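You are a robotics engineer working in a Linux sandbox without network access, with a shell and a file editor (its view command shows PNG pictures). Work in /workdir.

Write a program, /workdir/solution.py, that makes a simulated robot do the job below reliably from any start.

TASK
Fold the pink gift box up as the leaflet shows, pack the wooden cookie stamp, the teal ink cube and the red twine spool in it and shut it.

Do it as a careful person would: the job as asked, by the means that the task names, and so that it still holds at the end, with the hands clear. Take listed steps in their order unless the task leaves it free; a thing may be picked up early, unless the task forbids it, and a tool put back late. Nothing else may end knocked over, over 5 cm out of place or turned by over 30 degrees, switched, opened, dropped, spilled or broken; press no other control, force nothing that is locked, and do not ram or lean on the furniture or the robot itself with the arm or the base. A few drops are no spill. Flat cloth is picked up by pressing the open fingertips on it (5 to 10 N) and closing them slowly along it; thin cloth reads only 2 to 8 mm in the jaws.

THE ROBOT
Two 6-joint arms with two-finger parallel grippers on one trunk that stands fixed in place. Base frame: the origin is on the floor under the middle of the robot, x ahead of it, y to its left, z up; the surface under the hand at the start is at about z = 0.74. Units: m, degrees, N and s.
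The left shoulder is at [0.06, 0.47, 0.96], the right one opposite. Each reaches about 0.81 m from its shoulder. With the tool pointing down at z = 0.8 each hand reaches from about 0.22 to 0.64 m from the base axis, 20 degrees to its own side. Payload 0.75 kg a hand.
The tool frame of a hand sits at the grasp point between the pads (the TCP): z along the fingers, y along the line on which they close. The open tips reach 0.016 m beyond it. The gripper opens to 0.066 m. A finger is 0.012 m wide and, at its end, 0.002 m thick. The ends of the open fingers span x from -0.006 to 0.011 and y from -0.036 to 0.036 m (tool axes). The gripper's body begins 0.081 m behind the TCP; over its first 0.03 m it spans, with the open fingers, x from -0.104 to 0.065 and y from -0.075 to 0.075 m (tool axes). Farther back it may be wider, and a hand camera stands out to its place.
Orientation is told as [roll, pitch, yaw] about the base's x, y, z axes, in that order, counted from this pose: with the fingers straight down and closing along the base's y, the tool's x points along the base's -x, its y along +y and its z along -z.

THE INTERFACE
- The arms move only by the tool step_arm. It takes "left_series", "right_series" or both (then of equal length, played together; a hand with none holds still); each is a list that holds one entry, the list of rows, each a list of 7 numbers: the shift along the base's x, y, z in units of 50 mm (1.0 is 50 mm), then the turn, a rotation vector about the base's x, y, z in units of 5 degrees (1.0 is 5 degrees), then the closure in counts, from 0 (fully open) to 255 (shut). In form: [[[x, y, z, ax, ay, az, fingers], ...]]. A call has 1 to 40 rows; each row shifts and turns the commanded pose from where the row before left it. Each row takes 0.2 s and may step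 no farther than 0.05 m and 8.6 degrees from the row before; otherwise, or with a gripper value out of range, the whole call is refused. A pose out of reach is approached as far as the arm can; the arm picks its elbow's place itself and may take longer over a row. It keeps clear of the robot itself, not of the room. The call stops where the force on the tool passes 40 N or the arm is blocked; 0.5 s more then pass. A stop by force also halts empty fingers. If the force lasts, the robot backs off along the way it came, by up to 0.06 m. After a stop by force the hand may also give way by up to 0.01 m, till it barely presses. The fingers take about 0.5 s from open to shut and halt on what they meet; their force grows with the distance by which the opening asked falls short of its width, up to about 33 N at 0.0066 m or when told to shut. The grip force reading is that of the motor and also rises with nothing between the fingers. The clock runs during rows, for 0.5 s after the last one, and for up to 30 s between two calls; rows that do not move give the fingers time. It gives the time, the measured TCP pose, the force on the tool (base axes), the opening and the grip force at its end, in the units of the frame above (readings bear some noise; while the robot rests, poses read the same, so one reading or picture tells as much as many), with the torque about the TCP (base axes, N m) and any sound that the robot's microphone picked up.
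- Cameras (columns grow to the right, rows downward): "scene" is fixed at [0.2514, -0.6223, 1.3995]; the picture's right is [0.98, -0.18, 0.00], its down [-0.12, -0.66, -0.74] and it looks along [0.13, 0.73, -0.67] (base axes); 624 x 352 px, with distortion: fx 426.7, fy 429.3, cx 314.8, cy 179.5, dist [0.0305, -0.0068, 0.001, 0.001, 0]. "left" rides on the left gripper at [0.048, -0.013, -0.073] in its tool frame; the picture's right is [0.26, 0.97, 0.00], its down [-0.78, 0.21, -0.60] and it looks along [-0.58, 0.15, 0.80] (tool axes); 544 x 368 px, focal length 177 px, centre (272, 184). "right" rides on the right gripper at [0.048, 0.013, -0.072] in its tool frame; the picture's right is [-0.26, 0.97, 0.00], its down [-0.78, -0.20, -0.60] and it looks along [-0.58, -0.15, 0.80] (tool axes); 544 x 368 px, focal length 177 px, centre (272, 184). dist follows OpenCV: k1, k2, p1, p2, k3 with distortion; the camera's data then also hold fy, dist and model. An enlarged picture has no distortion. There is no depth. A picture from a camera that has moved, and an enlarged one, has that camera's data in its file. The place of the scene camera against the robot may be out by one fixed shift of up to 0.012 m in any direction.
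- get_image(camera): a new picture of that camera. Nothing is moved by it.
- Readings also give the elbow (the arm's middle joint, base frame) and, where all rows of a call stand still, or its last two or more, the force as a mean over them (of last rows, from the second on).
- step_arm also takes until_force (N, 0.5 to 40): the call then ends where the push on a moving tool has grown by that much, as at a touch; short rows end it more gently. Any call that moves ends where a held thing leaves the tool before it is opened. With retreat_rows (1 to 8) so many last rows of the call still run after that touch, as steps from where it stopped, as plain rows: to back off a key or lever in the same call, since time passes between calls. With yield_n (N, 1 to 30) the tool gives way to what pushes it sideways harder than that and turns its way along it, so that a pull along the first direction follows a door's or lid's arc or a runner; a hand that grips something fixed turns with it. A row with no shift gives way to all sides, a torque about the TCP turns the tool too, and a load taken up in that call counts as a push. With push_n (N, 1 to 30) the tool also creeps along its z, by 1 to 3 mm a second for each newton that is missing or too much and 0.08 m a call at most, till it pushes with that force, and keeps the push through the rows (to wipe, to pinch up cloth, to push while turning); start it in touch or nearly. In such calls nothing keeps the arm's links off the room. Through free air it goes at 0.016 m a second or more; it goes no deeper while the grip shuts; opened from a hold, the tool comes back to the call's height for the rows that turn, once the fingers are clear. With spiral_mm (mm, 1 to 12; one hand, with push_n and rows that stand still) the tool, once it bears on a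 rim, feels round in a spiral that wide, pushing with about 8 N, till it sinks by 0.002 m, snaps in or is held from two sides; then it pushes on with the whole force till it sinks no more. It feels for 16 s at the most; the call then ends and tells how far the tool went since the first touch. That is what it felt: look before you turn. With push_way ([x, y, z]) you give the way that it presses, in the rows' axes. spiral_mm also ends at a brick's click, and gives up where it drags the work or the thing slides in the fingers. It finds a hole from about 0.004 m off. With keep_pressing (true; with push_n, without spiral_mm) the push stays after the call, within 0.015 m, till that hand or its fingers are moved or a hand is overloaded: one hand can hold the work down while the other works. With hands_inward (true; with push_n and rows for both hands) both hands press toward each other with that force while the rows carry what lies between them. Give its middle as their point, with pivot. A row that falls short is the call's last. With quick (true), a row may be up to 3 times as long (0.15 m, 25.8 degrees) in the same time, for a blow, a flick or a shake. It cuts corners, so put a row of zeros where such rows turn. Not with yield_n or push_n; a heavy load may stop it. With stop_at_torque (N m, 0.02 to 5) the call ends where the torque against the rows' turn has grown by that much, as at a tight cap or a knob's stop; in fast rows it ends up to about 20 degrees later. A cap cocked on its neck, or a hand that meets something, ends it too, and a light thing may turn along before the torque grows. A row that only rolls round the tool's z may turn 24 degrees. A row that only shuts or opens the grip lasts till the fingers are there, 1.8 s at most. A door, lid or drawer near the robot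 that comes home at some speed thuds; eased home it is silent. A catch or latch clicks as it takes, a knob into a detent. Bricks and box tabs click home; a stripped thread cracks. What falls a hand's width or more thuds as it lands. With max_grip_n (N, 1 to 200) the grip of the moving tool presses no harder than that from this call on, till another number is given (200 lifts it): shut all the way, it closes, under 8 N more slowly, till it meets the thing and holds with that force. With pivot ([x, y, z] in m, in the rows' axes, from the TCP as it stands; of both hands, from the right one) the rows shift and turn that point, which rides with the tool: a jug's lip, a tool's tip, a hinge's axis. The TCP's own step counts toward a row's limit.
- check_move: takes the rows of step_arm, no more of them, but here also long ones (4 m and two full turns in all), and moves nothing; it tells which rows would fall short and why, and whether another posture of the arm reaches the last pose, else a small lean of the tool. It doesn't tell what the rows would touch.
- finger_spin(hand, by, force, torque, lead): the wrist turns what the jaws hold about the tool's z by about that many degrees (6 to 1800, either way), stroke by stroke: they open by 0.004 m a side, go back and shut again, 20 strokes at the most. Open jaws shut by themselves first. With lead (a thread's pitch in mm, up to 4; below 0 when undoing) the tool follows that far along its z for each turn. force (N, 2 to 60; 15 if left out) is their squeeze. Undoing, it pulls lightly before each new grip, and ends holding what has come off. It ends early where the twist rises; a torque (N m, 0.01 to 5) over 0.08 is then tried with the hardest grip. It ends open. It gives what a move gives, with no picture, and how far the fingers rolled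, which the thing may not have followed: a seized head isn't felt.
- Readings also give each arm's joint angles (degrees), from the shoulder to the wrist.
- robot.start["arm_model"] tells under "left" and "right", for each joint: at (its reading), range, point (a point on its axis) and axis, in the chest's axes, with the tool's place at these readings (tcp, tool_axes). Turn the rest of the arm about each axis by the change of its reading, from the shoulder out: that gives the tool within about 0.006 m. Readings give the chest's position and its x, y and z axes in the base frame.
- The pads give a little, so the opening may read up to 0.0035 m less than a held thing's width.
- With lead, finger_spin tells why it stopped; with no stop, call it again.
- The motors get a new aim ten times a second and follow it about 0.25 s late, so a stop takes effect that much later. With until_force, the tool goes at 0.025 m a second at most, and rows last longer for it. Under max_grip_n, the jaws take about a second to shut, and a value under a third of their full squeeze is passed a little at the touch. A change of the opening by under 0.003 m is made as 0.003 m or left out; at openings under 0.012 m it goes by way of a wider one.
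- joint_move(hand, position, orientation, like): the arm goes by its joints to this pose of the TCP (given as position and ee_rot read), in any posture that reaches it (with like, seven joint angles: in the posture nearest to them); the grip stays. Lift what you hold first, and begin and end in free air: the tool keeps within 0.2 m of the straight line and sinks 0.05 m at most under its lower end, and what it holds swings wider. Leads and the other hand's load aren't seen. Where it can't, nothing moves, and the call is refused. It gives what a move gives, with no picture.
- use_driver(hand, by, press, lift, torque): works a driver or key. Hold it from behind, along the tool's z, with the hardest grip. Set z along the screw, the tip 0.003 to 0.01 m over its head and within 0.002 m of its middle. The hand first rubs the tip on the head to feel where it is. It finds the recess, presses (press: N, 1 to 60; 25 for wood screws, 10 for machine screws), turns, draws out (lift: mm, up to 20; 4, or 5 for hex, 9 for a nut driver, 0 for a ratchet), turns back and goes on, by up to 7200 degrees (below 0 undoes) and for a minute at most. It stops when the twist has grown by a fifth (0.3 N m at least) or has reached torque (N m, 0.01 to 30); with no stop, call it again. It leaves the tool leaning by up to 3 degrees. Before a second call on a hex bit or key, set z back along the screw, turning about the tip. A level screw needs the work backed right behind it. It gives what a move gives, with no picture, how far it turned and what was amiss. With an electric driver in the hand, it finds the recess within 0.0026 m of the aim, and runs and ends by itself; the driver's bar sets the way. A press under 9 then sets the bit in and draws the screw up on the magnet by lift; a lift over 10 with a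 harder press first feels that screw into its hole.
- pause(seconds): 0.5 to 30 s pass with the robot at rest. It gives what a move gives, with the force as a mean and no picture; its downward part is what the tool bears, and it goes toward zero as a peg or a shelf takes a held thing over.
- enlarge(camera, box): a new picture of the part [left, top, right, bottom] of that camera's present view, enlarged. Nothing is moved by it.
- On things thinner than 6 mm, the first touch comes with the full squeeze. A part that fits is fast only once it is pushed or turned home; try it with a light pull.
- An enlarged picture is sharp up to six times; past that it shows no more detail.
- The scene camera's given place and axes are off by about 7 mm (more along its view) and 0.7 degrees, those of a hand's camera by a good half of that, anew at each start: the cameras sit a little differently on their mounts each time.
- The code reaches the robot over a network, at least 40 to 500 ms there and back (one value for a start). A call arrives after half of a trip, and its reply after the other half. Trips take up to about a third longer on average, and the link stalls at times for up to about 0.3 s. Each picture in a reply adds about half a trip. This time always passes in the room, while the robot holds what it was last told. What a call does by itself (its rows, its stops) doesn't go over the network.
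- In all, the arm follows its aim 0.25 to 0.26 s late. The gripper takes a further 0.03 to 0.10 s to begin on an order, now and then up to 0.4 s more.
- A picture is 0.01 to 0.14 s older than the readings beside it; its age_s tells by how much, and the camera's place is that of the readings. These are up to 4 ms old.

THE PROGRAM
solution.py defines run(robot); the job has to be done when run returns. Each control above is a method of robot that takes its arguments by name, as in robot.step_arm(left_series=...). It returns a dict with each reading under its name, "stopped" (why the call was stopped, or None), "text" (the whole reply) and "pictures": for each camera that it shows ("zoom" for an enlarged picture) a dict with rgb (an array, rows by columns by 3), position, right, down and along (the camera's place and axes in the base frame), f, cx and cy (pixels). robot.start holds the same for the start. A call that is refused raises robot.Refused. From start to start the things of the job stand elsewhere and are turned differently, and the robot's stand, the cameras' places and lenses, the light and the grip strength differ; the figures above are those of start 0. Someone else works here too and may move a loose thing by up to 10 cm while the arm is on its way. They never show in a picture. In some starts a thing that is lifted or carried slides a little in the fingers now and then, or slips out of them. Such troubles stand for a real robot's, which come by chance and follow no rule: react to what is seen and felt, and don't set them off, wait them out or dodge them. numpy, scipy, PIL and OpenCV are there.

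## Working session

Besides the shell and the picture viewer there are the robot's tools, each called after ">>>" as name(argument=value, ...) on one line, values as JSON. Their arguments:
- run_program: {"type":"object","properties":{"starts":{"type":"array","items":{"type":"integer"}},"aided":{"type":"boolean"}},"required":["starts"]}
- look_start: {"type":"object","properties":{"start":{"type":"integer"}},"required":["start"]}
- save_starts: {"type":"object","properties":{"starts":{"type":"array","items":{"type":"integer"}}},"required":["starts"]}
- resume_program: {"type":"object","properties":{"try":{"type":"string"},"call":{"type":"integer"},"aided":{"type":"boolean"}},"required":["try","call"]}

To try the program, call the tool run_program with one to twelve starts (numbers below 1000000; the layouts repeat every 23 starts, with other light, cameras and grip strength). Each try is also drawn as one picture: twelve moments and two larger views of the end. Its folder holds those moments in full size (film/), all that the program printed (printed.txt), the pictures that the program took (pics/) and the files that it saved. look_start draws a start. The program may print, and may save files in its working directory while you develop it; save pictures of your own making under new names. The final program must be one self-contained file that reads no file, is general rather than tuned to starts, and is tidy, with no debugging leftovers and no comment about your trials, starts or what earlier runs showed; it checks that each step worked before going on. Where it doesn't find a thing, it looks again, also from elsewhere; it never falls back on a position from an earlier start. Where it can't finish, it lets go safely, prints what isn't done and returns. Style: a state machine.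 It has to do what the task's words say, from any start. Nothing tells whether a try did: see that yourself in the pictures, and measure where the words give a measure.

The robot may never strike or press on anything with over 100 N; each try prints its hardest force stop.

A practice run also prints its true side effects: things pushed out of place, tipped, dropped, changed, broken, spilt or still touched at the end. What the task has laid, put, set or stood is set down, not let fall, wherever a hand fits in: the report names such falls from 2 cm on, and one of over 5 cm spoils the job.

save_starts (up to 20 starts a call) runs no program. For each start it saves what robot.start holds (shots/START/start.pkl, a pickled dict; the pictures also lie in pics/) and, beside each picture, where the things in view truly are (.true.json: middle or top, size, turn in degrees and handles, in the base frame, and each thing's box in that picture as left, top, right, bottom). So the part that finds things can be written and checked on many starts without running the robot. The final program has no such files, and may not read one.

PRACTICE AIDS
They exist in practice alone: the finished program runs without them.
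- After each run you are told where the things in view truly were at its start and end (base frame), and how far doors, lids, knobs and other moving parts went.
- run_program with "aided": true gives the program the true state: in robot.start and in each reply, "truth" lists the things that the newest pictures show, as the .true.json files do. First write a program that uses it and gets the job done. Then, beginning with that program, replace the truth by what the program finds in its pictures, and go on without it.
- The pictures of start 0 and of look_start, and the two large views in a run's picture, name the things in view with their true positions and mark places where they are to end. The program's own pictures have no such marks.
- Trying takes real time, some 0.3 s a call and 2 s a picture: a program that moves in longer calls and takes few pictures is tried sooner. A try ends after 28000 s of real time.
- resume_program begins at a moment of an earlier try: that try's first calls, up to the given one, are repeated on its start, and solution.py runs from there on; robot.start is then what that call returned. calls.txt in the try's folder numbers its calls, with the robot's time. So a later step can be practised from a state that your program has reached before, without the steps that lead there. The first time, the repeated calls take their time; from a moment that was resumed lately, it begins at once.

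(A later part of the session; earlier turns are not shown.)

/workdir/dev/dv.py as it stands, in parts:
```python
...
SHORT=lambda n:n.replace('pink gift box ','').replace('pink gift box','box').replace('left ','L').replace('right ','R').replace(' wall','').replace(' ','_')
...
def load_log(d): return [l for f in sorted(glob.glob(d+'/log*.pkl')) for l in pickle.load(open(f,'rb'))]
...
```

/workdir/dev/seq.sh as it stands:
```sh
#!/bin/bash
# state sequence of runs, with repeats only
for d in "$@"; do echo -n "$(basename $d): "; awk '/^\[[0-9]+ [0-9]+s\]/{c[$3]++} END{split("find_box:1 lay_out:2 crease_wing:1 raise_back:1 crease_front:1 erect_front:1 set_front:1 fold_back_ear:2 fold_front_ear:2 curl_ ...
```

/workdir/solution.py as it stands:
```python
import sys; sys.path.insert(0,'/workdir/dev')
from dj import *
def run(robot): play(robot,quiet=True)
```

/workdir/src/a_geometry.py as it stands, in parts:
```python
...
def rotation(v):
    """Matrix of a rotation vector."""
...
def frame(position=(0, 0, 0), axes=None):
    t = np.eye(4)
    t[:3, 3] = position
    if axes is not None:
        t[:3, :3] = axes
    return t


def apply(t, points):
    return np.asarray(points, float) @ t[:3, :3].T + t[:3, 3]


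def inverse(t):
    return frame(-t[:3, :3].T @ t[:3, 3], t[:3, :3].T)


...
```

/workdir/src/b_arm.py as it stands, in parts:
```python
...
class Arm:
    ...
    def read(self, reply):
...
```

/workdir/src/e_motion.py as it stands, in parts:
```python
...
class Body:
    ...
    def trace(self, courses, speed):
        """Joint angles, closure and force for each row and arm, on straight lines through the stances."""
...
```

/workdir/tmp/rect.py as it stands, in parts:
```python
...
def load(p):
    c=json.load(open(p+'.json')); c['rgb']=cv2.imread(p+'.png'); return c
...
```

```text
truly, at the start (base frame, m): pink gift box middle [0.318, 0.168, 0.741], turned -100.0 degrees; wooden cookie stamp middle [0.483, -0.255, 0.753], turned 5.0 degrees; pink gift box inside top [0.322, 0.167, 0.743], turned -100.0 degrees; teal ink cube middle [0.477, -0.18, 0.753], turned 5.0 degrees; red twine spool middle [0.471, -0.105, 0.753], turned 5.0 degrees; narrow kit tray middle [0.477, -0.18, 0.745], turned 5.0 degrees; pink gift box right inner wall middle [0.284, -0.023, 0.741], turned to 0.0 degrees (shut 90.0, open 0.0); pink gift box right wall top middle [0.29, 0.011, 0.741], turned to 0.0 degrees (shut 90.0, open 0.0); pink gift box front wall middle [0.229, 0.184, 0.741], turned to 0.0 degrees (shut 90.0, open 0.0); pink gift box right back ear middle [0.385, 0.038, 0.741], turned to 0.0 degrees (shut 90.0, open 0.0); pink gift box back wall middle [0.407, 0.152, 0.741], turned to -0.0 degrees (shut 90.0, open 0.0); pink gift box right outer wall middle [0.296, 0.045, 0.741], turned to -0.0 degrees (shut 90.0, open 0.0); pink gift box right lid wing middle [0.477, 0.032, 0.741], turned to 0.0 degrees (shut 90.0, open 0.0); pink gift box left outer wall middle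 [0.34, 0.291, 0.741], turned to -0.0 degrees (shut 90.0, open 0.0); pink gift box right front ear middle [0.21, 0.069, 0.741], turned to -0.0 degrees (shut 90.0, open 0.0); pink gift box left front ear middle [0.251, 0.298, 0.741], turned to -0.0 degrees (shut 90.0, open 0.0)
truly, at the end (base frame, m): pink gift box middle [0.369, 0.228, 0.741], turned 83.0 degrees; pink gift box right wall top middle [0.38, 0.317, 0.805], turned to 81.1 degrees (shut 90.0, open 0.0); pink gift box right outer wall middle [0.381, 0.32, 0.773], turned to 89.6 degrees (shut 90.0, open 0.0); pink gift box right inner wall middle [0.38, 0.313, 0.775], turned to 98.1 degrees (shut 90.0, open 0.0); pink gift box lid middle [0.369, 0.228, 0.802], turned to 91.5 degrees (shut 90.0, open 0.0); pink gift box back wall middle [0.311, 0.235, 0.773], turned to 90.8 degrees (shut 90.0, open 0.0); pink gift box front wall middle [0.428, 0.22, 0.773], turned to 89.3 degrees (shut 90.0, open 0.0); pink gift box left wall top middle [0.359, 0.138, 0.805], turned to 85.4 degrees (shut 90.0, open 0.0); narrow kit tray middle [0.477, -0.181, 0.745], turned 5.0 degrees; pink gift box left lid wing middle [0.359, 0.152, 0.779], turned to 103.3 degrees (shut 90.0, open 0.0); pink gift box left outer wall middle [0.358, 0.135, 0.773], turned to 89.6 degrees (shut 90.0, open 0.0)
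truly, parts that move: pink gift box right inner wall turns from 90 (shut) to 0 (open) degrees: 0 at the start, 0 to 111.2 on the way, 98.1 at the end; pink gift box right wall top turns from 90 (shut) to 0 (open) degrees: 0 at the start, -0.3 to 99.6 on the way, 81.1 at the end; pink gift box front wall turns from 90 (shut) to 0 (open) degrees: 0 at the start, 0 to 155.1 on the way, 89.3 at the end; pink gift box right back ear turns from 90 (shut) to 0 (open) degrees: 0 at the start, -0.1 to 153.7 on the way, 89.5 at the end; pink gift box back wall turns from 90 (shut) to 0 (open) degrees: -0 at the start, -0 to 91.2 on the way, 90.8 at the end; pink gift box right outer wall turns from 90 (shut) to 0 (open) degrees: -0 at the start, -1.1 to 90.5 on the way, 89.6 at the end; pink gift box right lid wing turns from 90 (shut) to 0 (open) degrees: 0 at the start, 0 to 172 on the way, 103.3 at the end; pink gift box left outer wall turns from 90 (shut) to 0 (open) degrees: -0 at the start, -0.4 to 90.5 on the way, 89.6 at the end
The box is packed and shut.
[802 1667s] end, real 2488s

start 84: the program ran to its end; ended at 1609 s after 768 calls; force stops 0; side effects: none; picture: runs/091_start84/film.png
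truly, at the start (base frame, m): pink gift box middle [0.334, 0.184, 0.741], turned -103.0 degrees; wooden cookie stamp middle [0.543, -0.127, 0.753], turned 92.0 degrees; pink gift box inside top [0.338, 0.183, 0.743], turned -103.0 degrees; teal ink cube middle [0.468, -0.129, 0.753], turned 92.0 degrees; red twine spool middle [0.393, -0.131, 0.753], turned 92.0 degrees; pink gift box front wall middle [0.246, 0.204, 0.741], turned to 0.0 degrees (shut 90.0, open 0.0); pink gift box right outer wall middle [0.307, 0.062, 0.741], turned to -0.0 degrees (shut 90.0, open 0.0); pink gift box back wall middle [0.423, 0.164, 0.741], turned to -0.0 degrees (shut 90.0, open 0.0); pink gift box right inner wall middle [0.292, -0.005, 0.741], turned to 0.0 degrees (shut 90.0, open 0.0); pink gift box right front ear middle [0.222, 0.09, 0.741], turned to -0.0 degrees (shut 90.0, open 0.0); pink gift box right wall top middle [0.299, 0.028, 0.741], turned to 0.0 degrees (shut 90.0, open 0.0); pink gift box right back ear middle [0.396, 0.051, 0.741], turned to 0.0 degrees (shut 90.0, open 0.0); narrow kit tray middle [0.468, -0.129, 0.745], turned 92.0 degrees; pink gift box left outer wall middle [0.362, 0.306, 0.741], turned to -0.0 degrees (shut 90.0, open 0.0); pink gift box left front ear middle [0.273, 0.317, 0.741], turned to -0.0 degrees (shut 90.0, open 0.0); pink gift box left back ear middle [0.447, 0.278, 0.741], turned to 0.0 degrees (shut 90.0, open 0.0)
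truly, at the end (base frame, m): pink gift box right wall top middle [0.389, 0.303, 0.805], turned to 80.9 degrees (shut 90.0, open 0.0); pink gift box right lid wing middle [0.385, 0.289, 0.779], turned to 103.3 degrees (shut 90.0, open 0.0); pink gift box right outer wall middle [0.389, 0.306, 0.773], turned to 89.6 degrees (shut 90.0, open 0.0); pink gift box right inner wall middle [0.388, 0.299, 0.775], turned to 98.4 degrees (shut 90.0, open 0.0); pink gift box lid middle [0.371, 0.214, 0.802], turned to 91.5 degrees (shut 90.0, open 0.0); pink gift box back wall middle [0.314, 0.225, 0.773], turned to 90.8 degrees (shut 90.0, open 0.0); pink gift box front wall middle [0.43, 0.203, 0.773], turned to 89.4 degrees (shut 90.0, open 0.0); pink gift box left wall top middle [0.355, 0.125, 0.805], turned to 81.9 degrees (shut 90.0, open 0.0); narrow kit tray middle [0.468, -0.129, 0.745], turned 92.0 degrees; pink gift box left inner wall middle [0.356, 0.129, 0.774], turned to 97.3 degrees (shut 90.0, open 0.0); pink gift box left outer wall middle [0.354, 0.122, 0.773], turned to 89.6 degrees (shut 90.0, open 0.0)
truly, parts that move: pink gift box front wall turns from 90 (shut) to 0 (open) degrees: 0 at the start, -0.3 to 153.3 on the way, 89.4 at the end; pink gift box right outer wall turns from 90 (shut) to 0 (open) degrees: -0 at the start, -0 to 90.4 on the way, 89.6 at the end; pink gift box back wall turns from 90 (shut) to 0 (open) degrees: -0 at the start, -0 to 91.2 on the way, 90.8 at the end; pink gift box right inner wall turns from 90 (shut) to 0 (open) degrees: 0 at the start, 0 to 110.9 on the way, 98.4 at the end; pink gift box right front ear turns from 90 (shut) to 0 (open) degrees: -0 at the start, -47.6 to 146.7 on the way, 89.5 at the end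; pink gift box right wall top turns from 90 (shut) to 0 (open) degrees: 0 at the start, -0.3 to 99.5 on the way, 80.9 at the end; pink gift box right back ear turns from 90 (shut) to 0 (open) degrees: 0 at the start, -1.4 to 157.6 on the way, 89.5 at the end; pink gift box left outer wall turns from 90 (shut) to 0 (open) degrees: -0 at the start, -2.2 to 90.5 on the way, 89.6 at the end
The box is packed and shut.
[768 1608s] end, real 2391s

start 85: the program ran to its end; ended at 1416 s after 739 calls; force stops 0; side effects: none; picture: runs/091_start85/film.png
truly, at the start (base frame, m): pink gift box middle [0.382, 0.183, 0.741], turned -91.0 degrees; wooden cookie stamp middle [0.462, -0.18, 0.753], turned 105.0 degrees; pink gift box inside top [0.386, 0.183, 0.743], turned -91.0 degrees; teal ink cube middle [0.389, -0.199, 0.753], turned 105.0 degrees; red twine spool middle [0.317, -0.219, 0.753], turned 105.0 degrees; pink gift box right front ear middle [0.292, 0.068, 0.741], turned to -0.0 degrees (shut 90.0, open 0.0); pink gift box right outer wall middle [0.381, 0.058, 0.741], turned to -0.0 degrees (shut 90.0, open 0.0); pink gift box front wall middle [0.292, 0.184, 0.741], turned to 0.0 degrees (shut 90.0, open 0.0); pink gift box right wall top middle [0.38, 0.023, 0.741], turned to 0.0 degrees (shut 90.0, open 0.0); pink gift box right inner wall middle [0.38, -0.011, 0.741], turned to 0.0 degrees (shut 90.0, open 0.0); pink gift box right back ear middle [0.47, 0.066, 0.741], turned to 0.0 degrees (shut 90.0, open 0.0); pink gift box back wall middle [0.473, 0.182, 0.741], turned to -0.0 degrees (shut 90.0, open 0.0); narrow kit tray middle [0.389, -0.199, 0.745], turned 105.0 degrees; pink gift box left front ear middle [0.294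, 0.3, 0.741], turned to -0.0 degrees (shut 90.0, open 0.0); pink gift box left outer wall middle [0.383, 0.308, 0.741], turned to -0.0 degrees (shut 90.0, open 0.0); pink gift box right lid wing middle [0.561, 0.076, 0.741], turned to 0.0 degrees (shut 90.0, open 0.0)
truly, at the end (base frame, m): pink gift box right wall top middle [0.372, 0.319, 0.805], turned to 81.3 degrees (shut 90.0, open 0.0); pink gift box right outer wall middle [0.372, 0.322, 0.773], turned to 89.6 degrees (shut 90.0, open 0.0); pink gift box right lid wing middle [0.37, 0.305, 0.779], turned to 103.3 degrees (shut 90.0, open 0.0); pink gift box right inner wall middle [0.371, 0.315, 0.775], turned to 98.5 degrees (shut 90.0, open 0.0); pink gift box lid middle [0.366, 0.229, 0.802], turned to 91.5 degrees (shut 90.0, open 0.0); pink gift box back wall middle [0.308, 0.232, 0.773], turned to 90.8 degrees (shut 90.0, open 0.0); narrow kit tray middle [0.389, -0.199, 0.745], turned 105.0 degrees; pink gift box front wall middle [0.426, 0.225, 0.773], turned to 89.3 degrees (shut 90.0, open 0.0); pink gift box left wall top middle [0.361, 0.139, 0.805], turned to 82.4 degrees (shut 90.0, open 0.0); pink gift box left inner wall middle [0.361, 0.143, 0.774], turned to 96.9 degrees (shut 90.0, open 0.0); pink gift box left outer wall middle [0.361, 0.135, 0.773], turned to 89.6 degrees (shut 90.0, open 0.0)
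truly, parts that move: pink gift box right front ear turns from 90 (shut) to 0 (open) degrees: -0 at the start, -48 to 152.9 on the way, 89.5 at the end; pink gift box right outer wall turns from 90 (shut) to 0 (open) degrees: -0 at the start, -0.1 to 90.4 on the way, 89.6 at the end; pink gift box front wall turns from 90 (shut) to 0 (open) degrees: 0 at the start, 0 to 153.4 on the way, 89.3 at the end; pink gift box right wall top turns from 90 (shut) to 0 (open) degrees: 0 at the start, -0.3 to 99.1 on the way, 81.3 at the end; pink gift box right inner wall turns from 90 (shut) to 0 (open) degrees: 0 at the start, 0 to 117.7 on the way, 98.5 at the end; pink gift box right back ear turns from 90 (shut) to 0 (open) degrees: 0 at the start, -1 to 149.2 on the way, 89.5 at the end; pink gift box back wall turns from 90 (shut) to 0 (open) degrees: -0 at the start, -0 to 91.2 on the way, 90.8 at the end; pink gift box left front ear turns from 90 (shut) to 0 (open) degrees: -0 at the start, -48 to 143.4 on the way, 89.5 at the end
The box is packed and shut.
[739 1415s] end, real 2141s

start 86: the program ran to its end; ended at 1418 s after 719 calls; force stops 0; side effects: none; picture: runs/091_start86/film.png
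truly, at the start (base frame, m): pink gift box middle [0.363, 0.222, 0.741], turned -112.0 degrees; wooden cookie stamp middle [0.566, -0.043, 0.753], turned -151.0 degrees; pink gift box inside top [0.366, 0.221, 0.743], turned -112.0 degrees; teal ink cube middle [0.602, -0.109, 0.753], turned -151.0 degrees; red twine spool middle [0.638, -0.175, 0.753], turned -151.0 degrees; narrow kit tray middle [0.602, -0.109, 0.745], turned -151.0 degrees; pink gift box right inner wall middle [0.291, 0.042, 0.741], turned to 0.0 degrees (shut 90.0, open 0.0); pink gift box right lid wing middle [0.491, 0.058, 0.741], turned to 0.0 degrees (shut 90.0, open 0.0); pink gift box right back ear middle [0.403, 0.081, 0.741], turned to 0.0 degrees (shut 90.0, open 0.0); pink gift box right wall top middle [0.304, 0.074, 0.741], turned to 0.0 degrees (shut 90.0, open 0.0); pink gift box right outer wall middle [0.316, 0.106, 0.741], turned to -0.0 degrees (shut 90.0, open 0.0); pink gift box right front ear middle [0.237, 0.147, 0.741], turned to -0.0 degrees (shut 90.0, open 0.0); pink gift box front wall middle [0.279, 0.256, 0.741], turned to 0.0 degrees (shut 90.0, open 0.0); pink gift box back wall middle [0.447, 0.189, 0.741], turned to -0.0 degrees (shut 90.0, open 0.0); pink gift box left outer wall middle [0.409, 0.338, 0.741], turned to -0.0 degrees (shut 90.0, open 0.0); pink gift box left front ear middle [0.323, 0.363, 0.741], turned to -0.0 degrees (shut 90.0, open 0.0)
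truly, at the end (base frame, m): pink gift box right wall top middle [0.367, 0.314, 0.805], turned to 83.6 degrees (shut 90.0, open 0.0); pink gift box right lid wing middle [0.365, 0.3, 0.779], turned to 103.3 degrees (shut 90.0, open 0.0); pink gift box right outer wall middle [0.368, 0.317, 0.773], turned to 89.6 degrees (shut 90.0, open 0.0); pink gift box right inner wall middle [0.367, 0.31, 0.774], turned to 95.7 degrees (shut 90.0, open 0.0); pink gift box lid middle [0.354, 0.224, 0.802], turned to 91.5 degrees (shut 90.0, open 0.0); pink gift box back wall middle [0.297, 0.232, 0.773], turned to 90.8 degrees (shut 90.0, open 0.0); pink gift box front wall middle [0.414, 0.216, 0.773], turned to 89.4 degrees (shut 90.0, open 0.0); pink gift box left wall top middle [0.343, 0.135, 0.805], turned to 83.7 degrees (shut 90.0, open 0.0); pink gift box left inner wall middle [0.343, 0.139, 0.774], turned to 95.6 degrees (shut 90.0, open 0.0); pink gift box left outer wall middle [0.342, 0.132, 0.773], turned to 89.6 degrees (shut 90.0, open 0.0); narrow kit tray middle [0.602, -0.11, 0.745], turned -151.0 degrees
truly, parts that move: pink gift box right inner wall turns from 90 (shut) to 0 (open) degrees: 0 at the start, 0 to 112.6 on the way, 95.7 at the end; pink gift box right lid wing turns from 90 (shut) to 0 (open) degrees: 0 at the start, -1 to 172 on the way, 103.3 at the end; pink gift box right back ear turns from 90 (shut) to 0 (open) degrees: 0 at the start, -1.9 to 156.5 on the way, 89.5 at the end; pink gift box right wall top turns from 90 (shut) to 0 (open) degrees: 0 at the start, -0.2 to 99.5 on the way, 83.6 at the end; pink gift box right outer wall turns from 90 (shut) to 0 (open) degrees: -0 at the start, -0 to 90.5 on the way, 89.6 at the end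; pink gift box right front ear turns from 90 (shut) to 0 (open) degrees: -0 at the start, -54.5 to 151.3 on the way, 89.5 at the end; pink gift box front wall turns from 90 (shut) to 0 (open) degrees: 0 at the start, 0 to 155.2 on the way, 89.4 at the end; pink gift box back wall turns from 90 (shut) to 0 (open) degrees: -0 at the start, -0 to 91.2 on the way, 90.8 at the end
The box is packed and shut.
[719 1418s] end, real 2213s

start 87: the program ran to its end; ended at 1595 s after 719 calls; force stops 0; side effects: none; picture: runs/091_start87/film.png
truly, at the start (base frame, m): pink gift box middle [0.351, 0.095, 0.741], turned -51.0 degrees; wooden cookie stamp middle [0.299, -0.249, 0.753], turned -143.0 degrees; pink gift box inside top [0.355, 0.098, 0.743], turned -51.0 degrees; teal ink cube middle [0.343, -0.31, 0.753], turned -143.0 degrees; red twine spool middle [0.388, -0.37, 0.753], turned -143.0 degrees; pink gift box front wall middle [0.281, 0.039, 0.741], turned to 0.0 degrees (shut 90.0, open 0.0); narrow kit tray middle [0.343, -0.31, 0.745], turned -143.0 degrees; pink gift box right front ear middle [0.354, -0.051, 0.741], turned to -0.0 degrees (shut 90.0, open 0.0); pink gift box right outer wall middle [0.429, -0.002, 0.741], turned to -0.0 degrees (shut 90.0, open 0.0); pink gift box left front ear middle [0.209, 0.131, 0.741], turned to -0.0 degrees (shut 90.0, open 0.0); pink gift box right wall top middle [0.451, -0.03, 0.741], turned to 0.0 degrees (shut 90.0, open 0.0); pink gift box left outer wall middle [0.273, 0.193, 0.741], turned to -0.0 degrees (shut 90.0, open 0.0); pink gift box right inner wall middle [0.473, -0.056, 0.741], turned to 0.0 degrees (shut 90.0, open 0.0); pink gift box back wall middle [0.422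, 0.152, 0.741], turned to -0.0 degrees (shut 90.0, open 0.0); pink gift box right back ear middle [0.494, 0.06, 0.741], turned to 0.0 degrees (shut 90.0, open 0.0); pink gift box left wall top middle [0.252, 0.22, 0.741], turned to 0.0 degrees (shut 90.0, open 0.0)
truly, at the end (base frame, m): pink gift box right wall top middle [0.378, 0.315, 0.805], turned to 81.4 degrees (shut 90.0, open 0.0); pink gift box right lid wing middle [0.375, 0.302, 0.779], turned to 103.3 degrees (shut 90.0, open 0.0); pink gift box right outer wall middle [0.378, 0.319, 0.773], turned to 89.6 degrees (shut 90.0, open 0.0); pink gift box right inner wall middle [0.377, 0.312, 0.775], turned to 97.9 degrees (shut 90.0, open 0.0); narrow kit tray middle [0.343, -0.31, 0.745], turned -143.0 degrees; pink gift box lid middle [0.368, 0.226, 0.802], turned to 91.5 degrees (shut 90.0, open 0.0); pink gift box back wall middle [0.311, 0.231, 0.773], turned to 90.8 degrees (shut 90.0, open 0.0); pink gift box front wall middle [0.428, 0.22, 0.773], turned to 89.4 degrees (shut 90.0, open 0.0); pink gift box left wall top middle [0.36, 0.136, 0.805], turned to 80.1 degrees (shut 90.0, open 0.0); pink gift box left inner wall middle [0.361, 0.14, 0.775], turned to 99.1 degrees (shut 90.0, open 0.0); pink gift box left outer wall middle [0.36, 0.133, 0.773], turned to 89.6 degrees (shut 90.0, open 0.0)
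truly, parts that move: pink gift box front wall turns from 90 (shut) to 0 (open) degrees: 0 at the start, 0 to 153.7 on the way, 89.4 at the end; pink gift box right front ear turns from 90 (shut) to 0 (open) degrees: -0 at the start, -49.3 to 147.8 on the way, 89.5 at the end; pink gift box right outer wall turns from 90 (shut) to 0 (open) degrees: -0 at the start, -0.2 to 90.4 on the way, 89.6 at the end; pink gift box left front ear turns from 90 (shut) to 0 (open) degrees: -0 at the start, -49.3 to 137.4 on the way, 89.5 at the end; pink gift box right wall top turns from 90 (shut) to 0 (open) degrees: 0 at the start, -0.3 to 99.6 on the way, 81.4 at the end; pink gift box left outer wall turns from 90 (shut) to 0 (open) degrees: -0 at the start, -3.4 to 90.4 on the way, 89.6 at the end; pink gift box right inner wall turns from 90 (shut) to 0 (open) degrees: 0 at the start, 0 to 111.7 on the way, 97.9 at the end; pink gift box back wall turns from 90 (shut) to 0 (open) degrees: -0 at the start, -0 to 91.2 on the way, 90.8 at the end
The box is packed and shut.
[719 1594s] end, real 2444s

start 88: the program ran to its end; ended at 1468 s after 722 calls; force stops 0; side effects: none; picture: runs/091_start88/film.png
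truly, at the start (base frame, m): pink gift box middle [0.345, 0.252, 0.741], turned -66.0 degrees; wooden cookie stamp middle [0.499, -0.162, 0.753], turned 89.0 degrees; pink gift box inside top [0.348, 0.253, 0.743], turned -66.0 degrees; teal ink cube middle [0.424, -0.161, 0.753], turned 89.0 degrees; red twine spool middle [0.349, -0.16, 0.753], turned 89.0 degrees; narrow kit tray middle [0.424, -0.161, 0.745], turned 89.0 degrees; pink gift box right front ear middle [0.31, 0.109, 0.741], turned to -0.0 degrees (shut 90.0, open 0.0); pink gift box right outer wall middle [0.395, 0.138, 0.741], turned to -0.0 degrees (shut 90.0, open 0.0); pink gift box front wall middle [0.262, 0.215, 0.741], turned to 0.0 degrees (shut 90.0, open 0.0); pink gift box right wall top middle [0.41, 0.106, 0.741], turned to 0.0 degrees (shut 90.0, open 0.0); pink gift box right inner wall middle [0.424, 0.074, 0.741], turned to 0.0 degrees (shut 90.0, open 0.0); pink gift box right back ear middle [0.473, 0.182, 0.741], turned to 0.0 degrees (shut 90.0, open 0.0); pink gift box back wall middle [0.427, 0.289, 0.741], turned to -0.0 degrees (shut 90.0, open 0.0); pink gift box left front ear middle [0.216, 0.322, 0.741], turned to -0.0 degrees (shut 90.0, open 0.0); pink gift box left outer wall middle [0.294, 0.366, 0.741], turned to -0.0 degrees (shut 90.0, open 0.0); pink gift box right lid wing middle [0.552, 0.229, 0.741], turned to 0.0 degrees (shut 90.0, open 0.0)
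truly, at the end (base frame, m): pink gift box right wall top middle [0.373, 0.317, 0.805], turned to 81.2 degrees (shut 90.0, open 0.0); pink gift box right outer wall middle [0.374, 0.32, 0.773], turned to 89.6 degrees (shut 90.0, open 0.0); pink gift box right inner wall middle [0.373, 0.313, 0.775], turned to 98.0 degrees (shut 90.0, open 0.0); pink gift box lid middle [0.361, 0.227, 0.802], turned to 91.5 degrees (shut 90.0, open 0.0); pink gift box back wall middle [0.304, 0.234, 0.773], turned to 90.8 degrees (shut 90.0, open 0.0); pink gift box front wall middle [0.421, 0.22, 0.773], turned to 89.4 degrees (shut 90.0, open 0.0); narrow kit tray middle [0.425, -0.161, 0.745], turned 89.0 degrees; pink gift box left wall top middle [0.351, 0.138, 0.805], turned to 80.8 degrees (shut 90.0, open 0.0); pink gift box left inner wall middle [0.351, 0.141, 0.775], turned to 98.5 degrees (shut 90.0, open 0.0); pink gift box left outer wall middle [0.35, 0.134, 0.773], turned to 89.6 degrees (shut 90.0, open 0.0)
truly, parts that move: pink gift box right front ear turns from 90 (shut) to 0 (open) degrees: -0 at the start, -51.1 to 142.5 on the way, 89.5 at the end; pink gift box right outer wall turns from 90 (shut) to 0 (open) degrees: -0 at the start, -0 to 90.4 on the way, 89.6 at the end; pink gift box front wall turns from 90 (shut) to 0 (open) degrees: 0 at the start, 0 to 154.3 on the way, 89.4 at the end; pink gift box right wall top turns from 90 (shut) to 0 (open) degrees: 0 at the start, -0.3 to 99.7 on the way, 81.2 at the end; pink gift box right inner wall turns from 90 (shut) to 0 (open) degrees: 0 at the start, 0 to 103.4 on the way, 98 at the end; pink gift box right back ear turns from 90 (shut) to 0 (open) degrees: 0 at the start, -1.4 to 148.4 on the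 way, 89.5 at the end; pink gift box back wall turns from 90 (shut) to 0 (open) degrees: -0 at the start, -0 to 91.2 on the way, 90.8 at the end; pink gift box left front ear turns from 90 (shut) to 0 (open) degrees: -0 at the start, -51.1 to 143.8 on the way, 89.5 at the end
The box is packed and shut.
[722 1467s] end, real 2287s
```

```bash
cd /workdir; bash dev/seq.sh runs/091_*; sed -n '/crease_front/,/curl_side/p' runs/091_start73/trace.txt | head -50 | cut -c1-190; cat dev/calls.py dev/hist.py
```

```text
091_start73: crease_front=2 fold_back_ear=3 
091_start75: crease_front=2 
091_start79: crease_front=2 
091_start80: crease_wing=2 crease_front=2 curl_side=3 
091_start81: crease_front=2 
091_start82: crease_front=2 
091_start83: find_box=2 lay_out=3 crease_wing=2 crease_front=2 
091_start84: crease_front=5 
091_start85: crease_front=2 fetch_item=4 
091_start86: crease_front=3 
091_start87: crease_front=2 
091_start88: crease_front=3 
[128 310s] crease_front
     B=76 |354 238 -62  ~ 0.99 0.99 0.99 err -0.6 0.5 -0.0  chk 0.92/115
     F=11 B=74 |354 237 -62  ~ 0.95 0.97 0.95 err 0.1 1.1 0.0  chk 1.00/79
[174 418s] crease_front
     F=24 B=74 |355 236 -62  ~ 0.96 0.96 0.96 err 0.3 0.8 0.1  chk 1.00/71
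[197 477s] erect_front
     B=74 |356 234 -62  ~ 0.93 0.96 0.94 err -0.5 0.5 -0.1  chk 0.98/237
     F=64 B=71 lid=4 |353 237 -62  ~ 0.98 err 0.2 0.9 0.1 
[229 556s] set_front
     F=92 Lfe=-26 Rfe=-27 |353 237 -62  ~ 1.00 err -0.2 1.1 0.0 B71:-3
[243 593s] fold_back_ear
     B=66 lid=8 |377 241 -34  ~ 0.96 err -0.9 0.7 -0.1 
     B=86 lid=3 |376 239 -34  ~ 0.91 0.94 0.96 err -0.2 0.6 0.1 
  cost 1.4 left ['left back ear'] post 1.38 (d0.59 pitch28 slack4) front/d405@8:8 left front ear/d405@7:8 left wing/cam@4:11
  [261] row 8 (left hand): the force on the tool passed its limit at 40 N (the readings are from a
fold_back_ear: a hand was stopped on its way
     Lbe=-0 |375 239 -34  ~ 0.96 0.97 0.97 err -0.9 1.0 0.1 
[275 667s] fold_back_ear
  cost 1.5 left ['left back ear'] post 1.29 (d0.59 pitch28 slack4) front/d405@8:6 left front ear/d405@7:7 left wing/cam@4:11
     Lbe=91 |374 239 -34  ~ 0.92 0.95 err -0.8 0.7 0.1 
[289 706s] fold_front_ear
     F=84 Lfe=80 |374 239 -34  ~ 0.84 err -0.8 0.3 0.1 
[304 750s] curl_side
import sys; sys.path.insert(0,'/workdir/dev')
from dv import *
# calls.py side [first:last] [run]: readings after each call
a=sys.argv[1:]; side=a[0]; run=a[2] if len(a)>2 else lastrun(); log=load_log(run)
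for i,(n,kw,r) in eval('list(enumerate(log))[%s]'%(a[1] if len(a)>1 else ':')):
    if side+'_position' not in r: print(i,n,kw.get('camera','')); continue
    rows=len((kw.get(side+'_series') or [[]])[0])
    print(i,n[:5],rows,'p',(np.array(r[side+'_position'])*1e3).round(1),'r',r[side+'_ee_rot'],'F',r[side+'_ft_force'],'g%.1f/%.1f'%(r[side+'_finger_gap']*1e3,r[side+'_gripper_force']),' '.join('%s=%.0f'%(SHORT(t['name']),t['now']) for t in r.get('truth',[]) if abs(t.get('now',0))>1.5),r.get('stopped') or '')
"""hist.py run first last names...: true angles and both hands' forces per call"""
import sys; sys.path.insert(0,'/workdir/dev')
from dv import *
d=rundir(sys.argv[1]); log=load_log(d); S,_=pickle.load(open(d+'/states.pkl','rb')); n0=min(S)-1
INV={v:k for k,v in ABBR.items()}
for n in range(int(sys.argv[2]),int(sys.argv[3])+1):
    name,kw,r=log[n-n0]; T={SHORT(t['name']):t for t in r.get('truth',[])}
    if name=='get_image' or name=='pause' and kw['seconds']<1: continue
    b=T.get('box'); side=[k[0].upper()+str(len(kw[k][0])) for k in kw if k.endswith('series')]
    print(n,*(side or [name[:5]]),' '.join('%s=%.0f'%(a,T[tname(INV[a])]['now']) for a in sys.argv[4:] if tname(INV[a]) in T),
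      '|%.0f %.0f %.0f t%d'%(*np.multiply(b['centre'][:2],1e3),b['yaw']+90,b['tilt']) if b else '',*['%s%s g%.0f'%(s[0].upper(),np.round(r[s+'_ft_force']).astype(int),r[s+'_finger_gap']*1e3) for s in SIDES if s+'_ft_force' in r])
```

```bash
cd /workdir; python3 dev/calls.py left 252:266 runs/091_start73 | cut -c1-200; python3 - <<'P'
import sys; sys.path.insert(0,'dev')
from dv import *
log=load_log('runs/091_start73')
print(log[261][2]['text'][:900])
for n in (259,260,261,262,276,277,278,279):
    print(n,log[n][0],log[n][2].get('left_joint angles'),log[n][2].get('left_elbow'),len(log[n][1].get('left_series',[[]])[0]))
P
for s in 84 86 88; do grep -A3 "crease_front" runs/091_start$s/trace.txt | grep "F=" | cut -c1-90; echo; done; sed -n '1,/raise_back/p' runs/091_start83/trace.txt | cut -c1-170;  sed -n '/crease_wing/,/raise_back/p' runs/091_start80/trace.txt | cut -c1-170; grep -A4 curl_side runs/091_start80/trace.txt | cut -c1-150; grep -A8 fetch_item runs/091_start85/trace.txt | grep -v "post\|B=" | cut -c1-150 | head -30
```

```text
252 pause 0 p [413.3 353.2 959.2] r [-36.0, -2.6, -0.6] F [7.4, 0.7, -1.5] g65.5/0.1 lid=4 back=85 Llid_wing=-3 front=92 Rfront_ear=-27 
253 get_image left
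254 step_ 10 p [ 368.1  249.9 1000.7] r [0.3, -16.8, -46.9] F [1.8, 0.3, -3.3] g65.5/0.1 lid=4 back=86 front=92 Llid_wing=-3 
255 pause 0 p [ 368.3  249.8 1001.1] r [0.3, -16.9, -46.9] F [0.4, -0.4, -1.8] g65.5/0.1 lid=4 back=86 front=92 Llid_wing=-3 
256 get_image left
257 step_ 23 p [259.2 212.8 957.2] r [2.0, 35.4, 178.5] F [2.3, -5.1, -0.6] g65.5/0.0 lid=3 back=86 front=92 Llid_wing=-3 
258 pause 0 p [259.1 212.9 957.1] r [2.0, 35.4, 178.4] F [2.4, -6.0, -0.8] g65.5/0.0 lid=3 back=86 front=92 Llid_wing=-3 
259 get_image left
260 step_ 40 p [539.3 238.3 995.8] r [0.0, 21.6, 45.7] F [-13.1, 4.7, -4.3] g0.0/26.0 lid=3 back=87 Llid_wing=-3 front=92 Rfront_ear=-27 
261 step_ 16 p [555.8 284.9 944.4] r [18.0, 27.3, 78.6] F [-7.6, 0.7, -4.9] g0.0/0.0 lid=3 Llid_wing=-3 back=87 front=92 Rfront_ear=-27 stopped in row 8 (left hand): the force on the tool passed its l
262 step_ 0 p [557.7 286.1 945.3] r [17.5, 27.4, 79.1] F [8.6, -1.7, -0.2] g0.0/0.0 lid=3 Llid_wing=-3 back=87 front=92 Rfront_ear=-27 
263 step_ 3 p [557.7 286.6 951.8] r [17.2, 27.0, 79.5] F [14.0, -3.6, -1.0] g0.0/0.2 lid=3 Llid_wing=-3 back=87 front=92 Rfront_ear=-27 
264 step_ 3 p [557.2 287.8 952.2] r [17.3, 26.7, 79.5] F [-1.3, 0.6, -2.7] g25.1/0.0 lid=3 Llid_wing=-3 back=87 front=92 Rfront_ear=-27 
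265 step_ 8 p [ 426.9  320.2 1014.8] r [-5.0, 15.5, 87.7] F [6.9, -1.6, 1.4] g66.0/0.2 lid=3 back=87 front=92 Rfront_ear=-27 Llid_wing=-3 
t: 642.5
left_position: [0.5558, 0.2849, 0.9444]
left_ee_rot: [18.0, 27.3, 78.6]
left_ft_force: [-7.6, 0.7, -4.9]
left_wrist_torque: [0.01, 0.02, 0.01]
left_finger_gap: 0.0
left_gripper_force: 0.0
left_joint angles: [11.0, 59.6, 0.0, 20.3, 29.2, 117.0, 94.8]
left_elbow: [0.3439, 0.415, 1.0599]
right_position: [0.39, 0.144, 0.8515]
right_ee_rot: [6.1, -65.1, 50.1]
right_ft_force: [0.0, 1.3, 0.7]
right_wrist_torque: [-0.08, 0.04, 0.02]
right_finger_gap: 0.0018
right_gripper_force: 33.5
right_joint angles: [63.5, 50.5, 0.0, 74.1, 32.4, -11.3, -26.3]
right_elbow: [0.1799, -0.2288, 1.1051]
left joints allow a turn about the tool's z of: [270.0, -80.0]
chest position: [0.0001, -0.0001, 0.9602]
chest axes: [[1.0, 0.0, 0.0], [0.0, 1.0, 0.0], [0.0, 0.0, 1.0]]
stops so far: 1, the hardest at 40 N
stopped in row 8 (left hand): the force on the tool passed its limit at 40 N (the readings are from af
259 get_image None None 0
260 step_arm [18.7, 50.8, 0.0, 24.1, 21.2, 113.3, 71.4] [0.3161, 0.3839, 1.1031] 40
261 step_arm [11.0, 59.6, 0.0, 20.3, 29.2, 117.0, 94.8] [0.3439, 0.415, 1.0599] 16
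262 step_arm [10.8, 59.2, 0.0, 20.7, 29.3, 116.4, 95.0] [0.343, 0.416, 1.0618] 0
276 step_arm [5.7, 66.1, 0.0, 38.0, 29.5, 102.5, 99.5] [0.3568, 0.44, 1.0272] 18
277 step_arm [8.2, 63.5, 0.0, 50.4, 29.6, 92.7, 96.7] [0.3519, 0.428, 1.0402] 4
278 step_arm [8.2, 63.2, 0.0, 50.9, 29.9, 92.3, 96.1] [0.3519, 0.4279, 1.0419] 2
279 step_arm [7.9, 62.9, 0.0, 51.4, 30.3, 92.1, 95.9] [0.3512, 0.4289, 1.0431] 2
     F=-0 B=74 |356 237 -62  ~ 0.96 0.97 0.97 err 0.1 -0.6 0.1  chk 1.00/77
     F=0 B=73 |356 236 -62  ~ 0.96 0.98 0.98 err 0.3 -0.6 0.1  chk 1.00/77
     F=0 B=72 |357 234 -62  ~ 0.96 0.96 0.98 err 0.1 -0.4 0.2  chk 1.00/80
     F=10 B=72 |357 234 -61  ~ 0.95 0.96 0.97 err 0.1 -0.5 0.1  chk 1.00/80
     F=23 B=71 |357 234 -61  ~ 0.95 0.97 0.97 err -0.0 -0.5 0.1  chk 1.00/73

     F=0 B=74 |355 236 -62  ~ 0.95 0.97 0.97 err 0.1 1.1 0.0  chk 1.00/87
     F=11 B=73 |354 236 -62  ~ 0.93 0.96 0.97 err -0.6 1.3 -0.0  chk 1.00/89
     F=24 B=73 |355 235 -62  ~ 0.93 0.97 0.96 err 0.1 0.6 0.2 F24:-4 chk 0.96/76

     F=0 B=74 |354 243 -62  ~ 0.96 0.96 0.97 err 1.4 -0.0 0.1  chk 1.00/82
     F=9 B=73 |356 240 -62  ~ 0.95 0.96 0.97 err 1.3 0.6 -0.1  chk 1.00/83
     F=23 B=72 |356 239 -62  ~ 0.95 0.93 0.95 err -0.5 0.3 -0.1  chk 1.00/83

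[0 0s] find_box
[6 4s] calibrate
  calib 11 misfit 0.24 [[-1.7, 0.0, -0.1, 3.3, 0.7, -0.9], [-0.2, -0.0, 0.3, -0.8, -0.1, -1.0]]
[60 112s] find_box
[66 117s] calibrate
  calib 14 misfit 0.26 [[-1.6, -0.5, 0.4, 3.5, 0.6, -0.7], [0.1, -0.0, 0.3, -0.8, -0.1, -1.0]]
  gauge [-1.42 -0.03]
[116 223s] find_items
     119 cube 1.22 [ 474. -179.  761.] err -4 0 yaw 1 tilt0
     119 spool 0.97 [ 471. -106.  761.] err -1 -2 yaw -17 tilt0
     119 stamp 0.87 [ 482. -255.  761.] err -2 -1 yaw 1 tilt0
[120 241s] lay_out
     B=-0 |283 268 -4  ~ 1.00 err -0.6 0.3 0.2  chk 0.98/260
[135 269s] lay_out
[135 269s] crease_wing
     Lw=0 |283 268 -4  ~ 1.00 err -0.0 -0.1 0.1  chk 1.00/81
[154 306s] lay_out
[154 306s] crease_wing
     Lw=19 |282 265 -5  ~ 1.00 err 0.2 0.2 0.2  chk 1.00/83
[171 341s] raise_back
[58 111s] crease_wing
     Lw=0 |274 185 30  ~ 0.99 err 0.4 -0.5 0.1  chk 0.90/184
[77 147s] lay_out
[77 147s] crease_wing
  [89] row 5 (left hand): the held thing left the tool
     Lw=18 |275 183 29  ~ 0.99 err 1.0 -0.2 0.1  chk 0.89/186
[98 188s] raise_back
[296 623s] curl_side
     Lo=49 Lt=26 Li=2 |371 243 -32  ~ 0.98 err -0.3 -1.3 0.2 
[309 652s] square_walls
     B=87 |354 246 -62  ~ 0.95 err -0.7 0.6 0.1 
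     F=92 |356 244 -64  ~ 0.89 err -0.5 -0.4 0.0 
--
[418 881s] curl_side
     Ro=1 Rt=-0 Ri=-0 |362 227 -187  ~ 0.95 0.94 0.96 err 0.6 -0.8 0.1 Lt81:+4 Li98:-3
[439 927s] curl_side
     Ro=51 Rt=25 Ri=2 |361 227 -188  ~ 0.96 err -0.1 1.8 0.2 Lt81:+4 Li98:-3
[453 961s] square_walls
[453 961s] roll_side
  [468] SOUND heard click, click
[473 931s] fetch_item
     481 cube 1.02 [ 387. -200.  761.] err 0 0 yaw -3 tilt0
     493 cube 1.23 [ 356. -202.  761.] err -1 2 yaw 2 tilt0
[494 978s] fetch_item
     502 cube 1.15 [ 357. -205.  761.] err -0 -1 yaw -1 tilt0
[518 1022s] stow_item
     524 cube 1.04 [302. -45. 761.] err 1 -2 yaw -4 tilt0
     540 cube 1.19 [330. 195. 761.] err 0 -2 yaw -3 tilt0
[540 1057s] fetch_item
     548 spool 1.09 [ 315. -219.  761.] err 0 2 yaw -42 tilt0
[560 1098s] stow_item
     Rt=82 |359 224 -188  ~ 0.99 err 0.2 -2.7 0.2 Rt82:+3
     566 spool 1.06 [303. -41. 761.] err 1 -3 yaw 6 tilt0
     583 spool 1.01 [338. 252. 761.] err -1 -1 yaw 34 tilt0
[583 1137s] fetch_item
     591 stamp 1.33 [ 460. -182.  761.] err 1 -1 yaw -3 tilt0
[607 1188s] stow_item
     Rt=85 |359 224 -188  ~ 0.99 err -0.1 -2.0 0.1 
     613 stamp 0.96 [311.  30. 761.] err 1 0 yaw -3 tilt0
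     631 stamp 1.36 [381. 217. 761.] err 0 -1 yaw 0 tilt0
[631 1230s] crease_tuck
```

```bash
cd /workdir; cat > dev/pinches.py <<'P'
import sys; sys.path.insert(0,'/workdir/dev')
from dv import *
for d in sorted(sum((glob.glob('/workdir/runs/%s_*'%r) for r in sys.argv[1:]),[])):
    log=load_log(d); S,_=pickle.load(open(d+'/states.pkl','rb')); out=[]
    for n,(name,kw,r) in enumerate(log):
        if kw.get('max_grip_n')==6:
            A=pickle.loads(S[n])[0]['left']; P=pickle.loads(S[n-1])[0]['left']
            T={SHORT(t['name']):t for t in r.get('truth',[])}
            after=next(({SHORT(t['name']):t for t in l[2].get('truth',[])} for l in log[n+4:n+9] if l[0]=='get_image'),{})
            k='front' if T.get('back',{}).get('now',0)>30 or after.get('back',{}).get('now',0)>30 else 'Llid_wing'
            tips=[apply(P.pose,[0,s*.033,0]) for s in(1,-1)]
            out.append('%s g%.1f>%.1f z%.1f/%.1f F%d a%.0f'%(k[0],r['left_finger_gap']*1e3,log[n+1][2]['left_finger_gap']*1e3,*[(t[2]-TABLE)*1e3 for t in tips],log[n-1][2]['left_ft_force'][2],after.get(k,{}).get('now',-1)))
    print(d[-11:],' | '.join(out))
P
python3 dev/pinches.py 091 089
```

```text
089_start25 L g60.5>57.0 z2.9/0.4 F18 a-1 | f g63.7>62.8 z3.2/0.6 F19 a10 | f g60.5>59.3 z2.8/0.6 F21 a23
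089_start34 L g59.0>56.0 z3.2/0.9 F17 a-1 | f g62.2>61.2 z2.8/0.3 F16 a-1 | f g62.8>60.2 z2.9/0.3 F16 a23
089_start57 L g56.4>53.0 z3.6/1.2 F20 a18 | f g60.9>60.5 z2.9/0.9 F22 a11 | f g62.2>58.8 z3.4/0.7 F21 a23
089_start58 L g61.0>57.0 z3.4/0.6 F17 a-1 | f g62.9>61.8 z3.3/0.6 F21 a10 | f g59.7>59.1 z3.0/0.7 F17 a23
089_start59 L g59.0>55.7 z3.1/0.6 F20 a-1 | f g64.3>63.1 z3.6/1.0 F17 a10 | f g62.4>59.0 z3.8/1.2 F17 a23
089_start60 L g60.4>56.6 z1.5/4.1 F25 a-1 | f g64.0>62.9 z3.8/1.2 F19 a11 | f g62.5>60.6 z4.1/1.5 F15 a24
089_start61 L g57.4>53.3 z0.4/3.0 F22 a19 | f g64.5>63.4 z3.2/0.5 F17 a11 | f g61.0>59.5 z3.0/0.6 F19 a24
089_start62 L g61.8>55.4 z2.3/4.9 F16 a-1 | f g60.9>60.9 z3.7/1.5 F21 a11 | f g62.6>58.6 z4.1/1.2 F20 a24
089_start64 L g58.4>55.4 z3.9/1.2 F18 a-1 | f g62.1>61.4 z3.5/1.1 F19 a-1 | f g61.3>58.5 z3.6/1.0 F17 a23
089_start65 L g58.5>55.1 z0.9/3.5 F19 a-1 | f g62.9>62.2 z3.3/0.9 F18 a10 | f g60.2>59.2 z3.3/0.9 F21 a23
091_start73 L g59.3>55.2 z-0.8/1.9 F15 a19 | f g63.9>61.6 z2.1/-0.5 F16 a11 | f g62.1>58.4 z2.3/0.0 F15 a24
091_start75 L g59.9>55.9 z3.5/0.7 F18 a-1 | f g65.1>64.4 z3.6/0.6 F17 a11 | f g62.5>59.9 z3.7/0.7 F19 a24
091_start79 L g60.4>57.0 z3.0/0.5 F16 a-1 | f g64.4>63.2 z3.0/0.6 F18 a9 | f g63.9>61.9 z3.0/0.8 F12 a23
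091_start80 L g64.9>45.4 z3.9/1.2 F20 a0 | L g57.8>55.0 z3.6/1.2 F19 a-1 | f g61.0>60.7 z3.6/1.2 F17 a10 | f g61.2>59.8 z3.6/0.9 F15 a24
091_start81 L g58.6>55.9 z3.0/0.3 F19 a-1 | f g60.5>60.2 z3.0/0.8 F23 a11 | f g64.3>59.7 z2.8/0.4 F24 a22
091_start82 L g58.8>54.9 z3.2/0.5 F13 a-1 | f g63.6>62.7 z3.4/1.1 F16 a11 | f g62.7>60.9 z3.3/0.7 F19 a24
091_start83 L g64.2>44.0 z1.7/4.4 F22 a0 | L g59.0>52.8 z1.9/4.4 F25 a19 | f g64.2>62.9 z4.5/1.9 F20 a10 | f g62.0>58.5 z4.6/2.0 F23 a24
091_start84 L g58.1>54.9 z0.4/2.7 F23 a-1 | f g53.6>51.8 z5.0/2.2 F21 a-0 | f g64.4>53.6 z2.9/0.2 F15 a0 | f g61.6>55.3 z2.7/0.4 F16 a-1 | f g62.3>60.9 z2.9/0.4 F20 a10 | f g62.6>59.8 z2.8/0.1 F19 a23
091_start85 L g59.2>56.2 z1.8/4.2 F15 a-1 | f g64.4>62.9 z3.8/1.2 F16 a10 | f g61.4>59.6 z3.6/1.2 F22 a24
091_start86 L g59.2>52.5 z0.5/3.0 F18 a20 | f g58.1>54.6 z3.8/1.6 F23 a0 | f g61.9>60.9 z3.7/1.1 F20 a11 | f g61.6>59.8 z3.9/1.3 F21 a24
091_start87 L g59.3>55.9 z3.8/1.2 F16 a-1 | f g62.4>61.4 z3.4/1.0 F28 a10 | f g60.5>59.5 z3.5/1.1 F23 a23
091_start88 L g57.7>54.6 z1.5/3.9 F18 a-1 | f g56.9>52.6 z3.4/1.7 F31 a0 | f g62.8>61.6 z3.5/1.1 F24 a-1 | f g63.2>60.8 z3.6/1.0 F16 a23
```

```bash
cd /workdir; cat dev/dry.py; cat > dev/stretch.py <<'P'
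"""least elbow angle along the commanded rows, and the force read at the call's end, per state"""
import sys; sys.path.insert(0,'/workdir/dev')
from dv import *
from collections import defaultdict
res=defaultdict(list)
for d in sorted(sum((glob.glob('/workdir/runs/%s_*'%r) for r in sys.argv[1:]),[])):
    log=load_log(d); S,_=pickle.load(open(d+'/states.pkl','rb'))
    heads=[(int(m[1]),m[2]) for m in re.finditer(r'^\[(\d+) \d+s\] (\w+)',open(d+'/trace.txt').read(),re.M)]
    for n,(name,kw,r) in enumerate(log):
        if name!='step_arm' or n-1 not in S: continue
        A=pickle.loads(S[n-1])[0]
        for side in SIDES:
            rows=(kw.get(side+'_series') or [[]])[0]
            if len(rows)<4: continue
            a=A[side]; T=a.command@frame(-TIP); q=a.q; least=180
            for row in rows:
                T=frame(T[:3,3]+np.array(row[:3])*.05,rotation(np.radians(row[3:6])*5)@T[:3,:3])
                w=np.linalg.norm(apply(T@frame(TIP),apply(inverse(a.chain.upright[0]),a.chain.upright[1][4]))-a.chain.upright[1][1]); least=min(least,-w)
            st=[h for k,h in heads if k<n][-1]
            if -least>.575: res[st,side].append((round(-least*1e3),d[-2:],n))
p=a.chain.upright[1]; u,f=np.linalg.norm(p[2]-p[1]),np.linalg.norm(p[4]-p[2]); print(u,f,[(e,round(np.sqrt(u*u+f*f+2*u*f*np.cos(np.radians(e)))*1e3)) for e in (0,20,30,40,50,60)])
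for k,v in res.items(): print(k,len(v),sorted(v)[::-1][:6])
P
python3 dev/stretch.py 091
```

```text
"""Dry run of the Job against a kinematic stand-in: dry.py <layouts...>; with no layout, runs solution.py."""
import sys,inspect; sys.path.insert(0,'/workdir/dev')
import dv,dj
from dj import *
os.chdir('/workdir/tmp'); LAY=pickle.load(open('/workdir/dev/layouts.pkl','rb'))
class Fake:
    class Refused(Exception): pass
    rows=0
    def __init__(s,k): s.start=pickle.load(open('/workdir/shots/%d/start.pkl'%k,'rb')); s.T=LAY[k]; s.k=k
    def __getattr__(s,name):
        def f(**kw):
            for k in('left_series','right_series'):
                if k in kw:
                    r=np.array(kw[k][0]); assert len(r)<=40
                    a,b=np.linalg.norm(r[:,:3],axis=1).max(),np.linalg.norm(r[:,3:6],axis=1).max()*5
                    if a>1 or b>8.6: print('!! ROW TOO LONG',a,b)
                    s.rows+=len(r)
            s.rows+=3+5*kw.get('seconds',0); c=kw.get('camera','scene')
            return {'t':s.rows/5,'text':'','stopped':None,'pictures':{c:s.start['pictures'][c]},**({'heard':'click click'} if 'roll_side' in [f.function for f in inspect.stack(0)[:12]] else {})}
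        return f
_call=Body.call
def call(self,name,**kw):
    r=_call(self,name,**kw); st={f.function:f.frame for f in inspect.stack(0)[:7]}
    for a in self.arms.values():
        a.q=a.aim-a.offset
        if a.grip<255: a.gap=.066*(1-a.grip/255)
        elif a.side+'_series' in kw and 'squeeze' in st:
            a.gap=st['transfer'].f_locals['course'].carry[0].gap if 'transfer' in st else next((g for n,g in dict(pinch_up=.062,flatten_wing=.0065,grip_corner=.045).items() if n in st),.002)
    return r
Body.call=call
def stub(F):
    b=F.T['pink gift box']; P=np.array([*b['centre'][:2],np.radians(b['yaw']+90)])
    dv.track=lambda v,c,d:(1,c); dv.sweep=lambda v,c,*a:Carton(P); dv.agreement=lambda *a:(1,99); dv.refine=lambda v,c,*a:c
    dv.table_edge=lambda v:.252 if F.k in(3,6,9,17) else .205 if F.k in(5,18) else .18
    dv.lock_on=lambda v,c:type('R',(),dict(view=v))(); dv.calibrate=lambda a,f,p:(P,.1)
    t=F.T['teal ink cube']; tray=inverse(lying(*t['centre'][:2],np.radians(t['yaw'])))
    dv.bare_table=lambda v,s:(np.abs(apply(tray,[*s,0])[:2])-[.05,.125]).max()>.045
    def spot(s,view,item,centre,span,least=0):
        fn=[f.function for f in inspect.stack(0)[:4]]; t=F.T.get(item.name) or F.T['teal ink cube']
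        if 'seek' in fn: s.places[item]=frame([*t['centre'][:2],.763],turn(Z,t['yaw']))
        elif 'reach_item' in fn: s.places[item]=inspect.stack(0)[1].frame.f_locals['before']
        else: s.places[item]=s.carton.base
        return True
    DevJob.spot=spot
if len(sys.argv)>1:
    for k in map(int,sys.argv[1:]):
        F=Fake(k); stub(F); print('== layout',k); play(F)
else:
    import runpy; F=Fake(16); stub(F); runpy.run_path('/workdir/solution.py')['run'](F)
0.30584236135630405 0.29998853311826296 [(0, 606), (20, 597), (30, 585), (40, 569), (50, 549), (60, 525)]
('fold_back_ear', 'left') 28 [(606, '84', 339), (606, '73', 261), (605, '85', 264), (604, '73', 276), (602, '87', 256), (602, '75', 270)]
('raise_back', 'left') 4 [(606, '83', 196), (606, '82', 127), (606, '80', 126), (606, '79', 109)]
('roll_side', 'left') 1 [(581, '80', 328)]
('calibrate', 'left') 1 [(583, '87', 7)]
```

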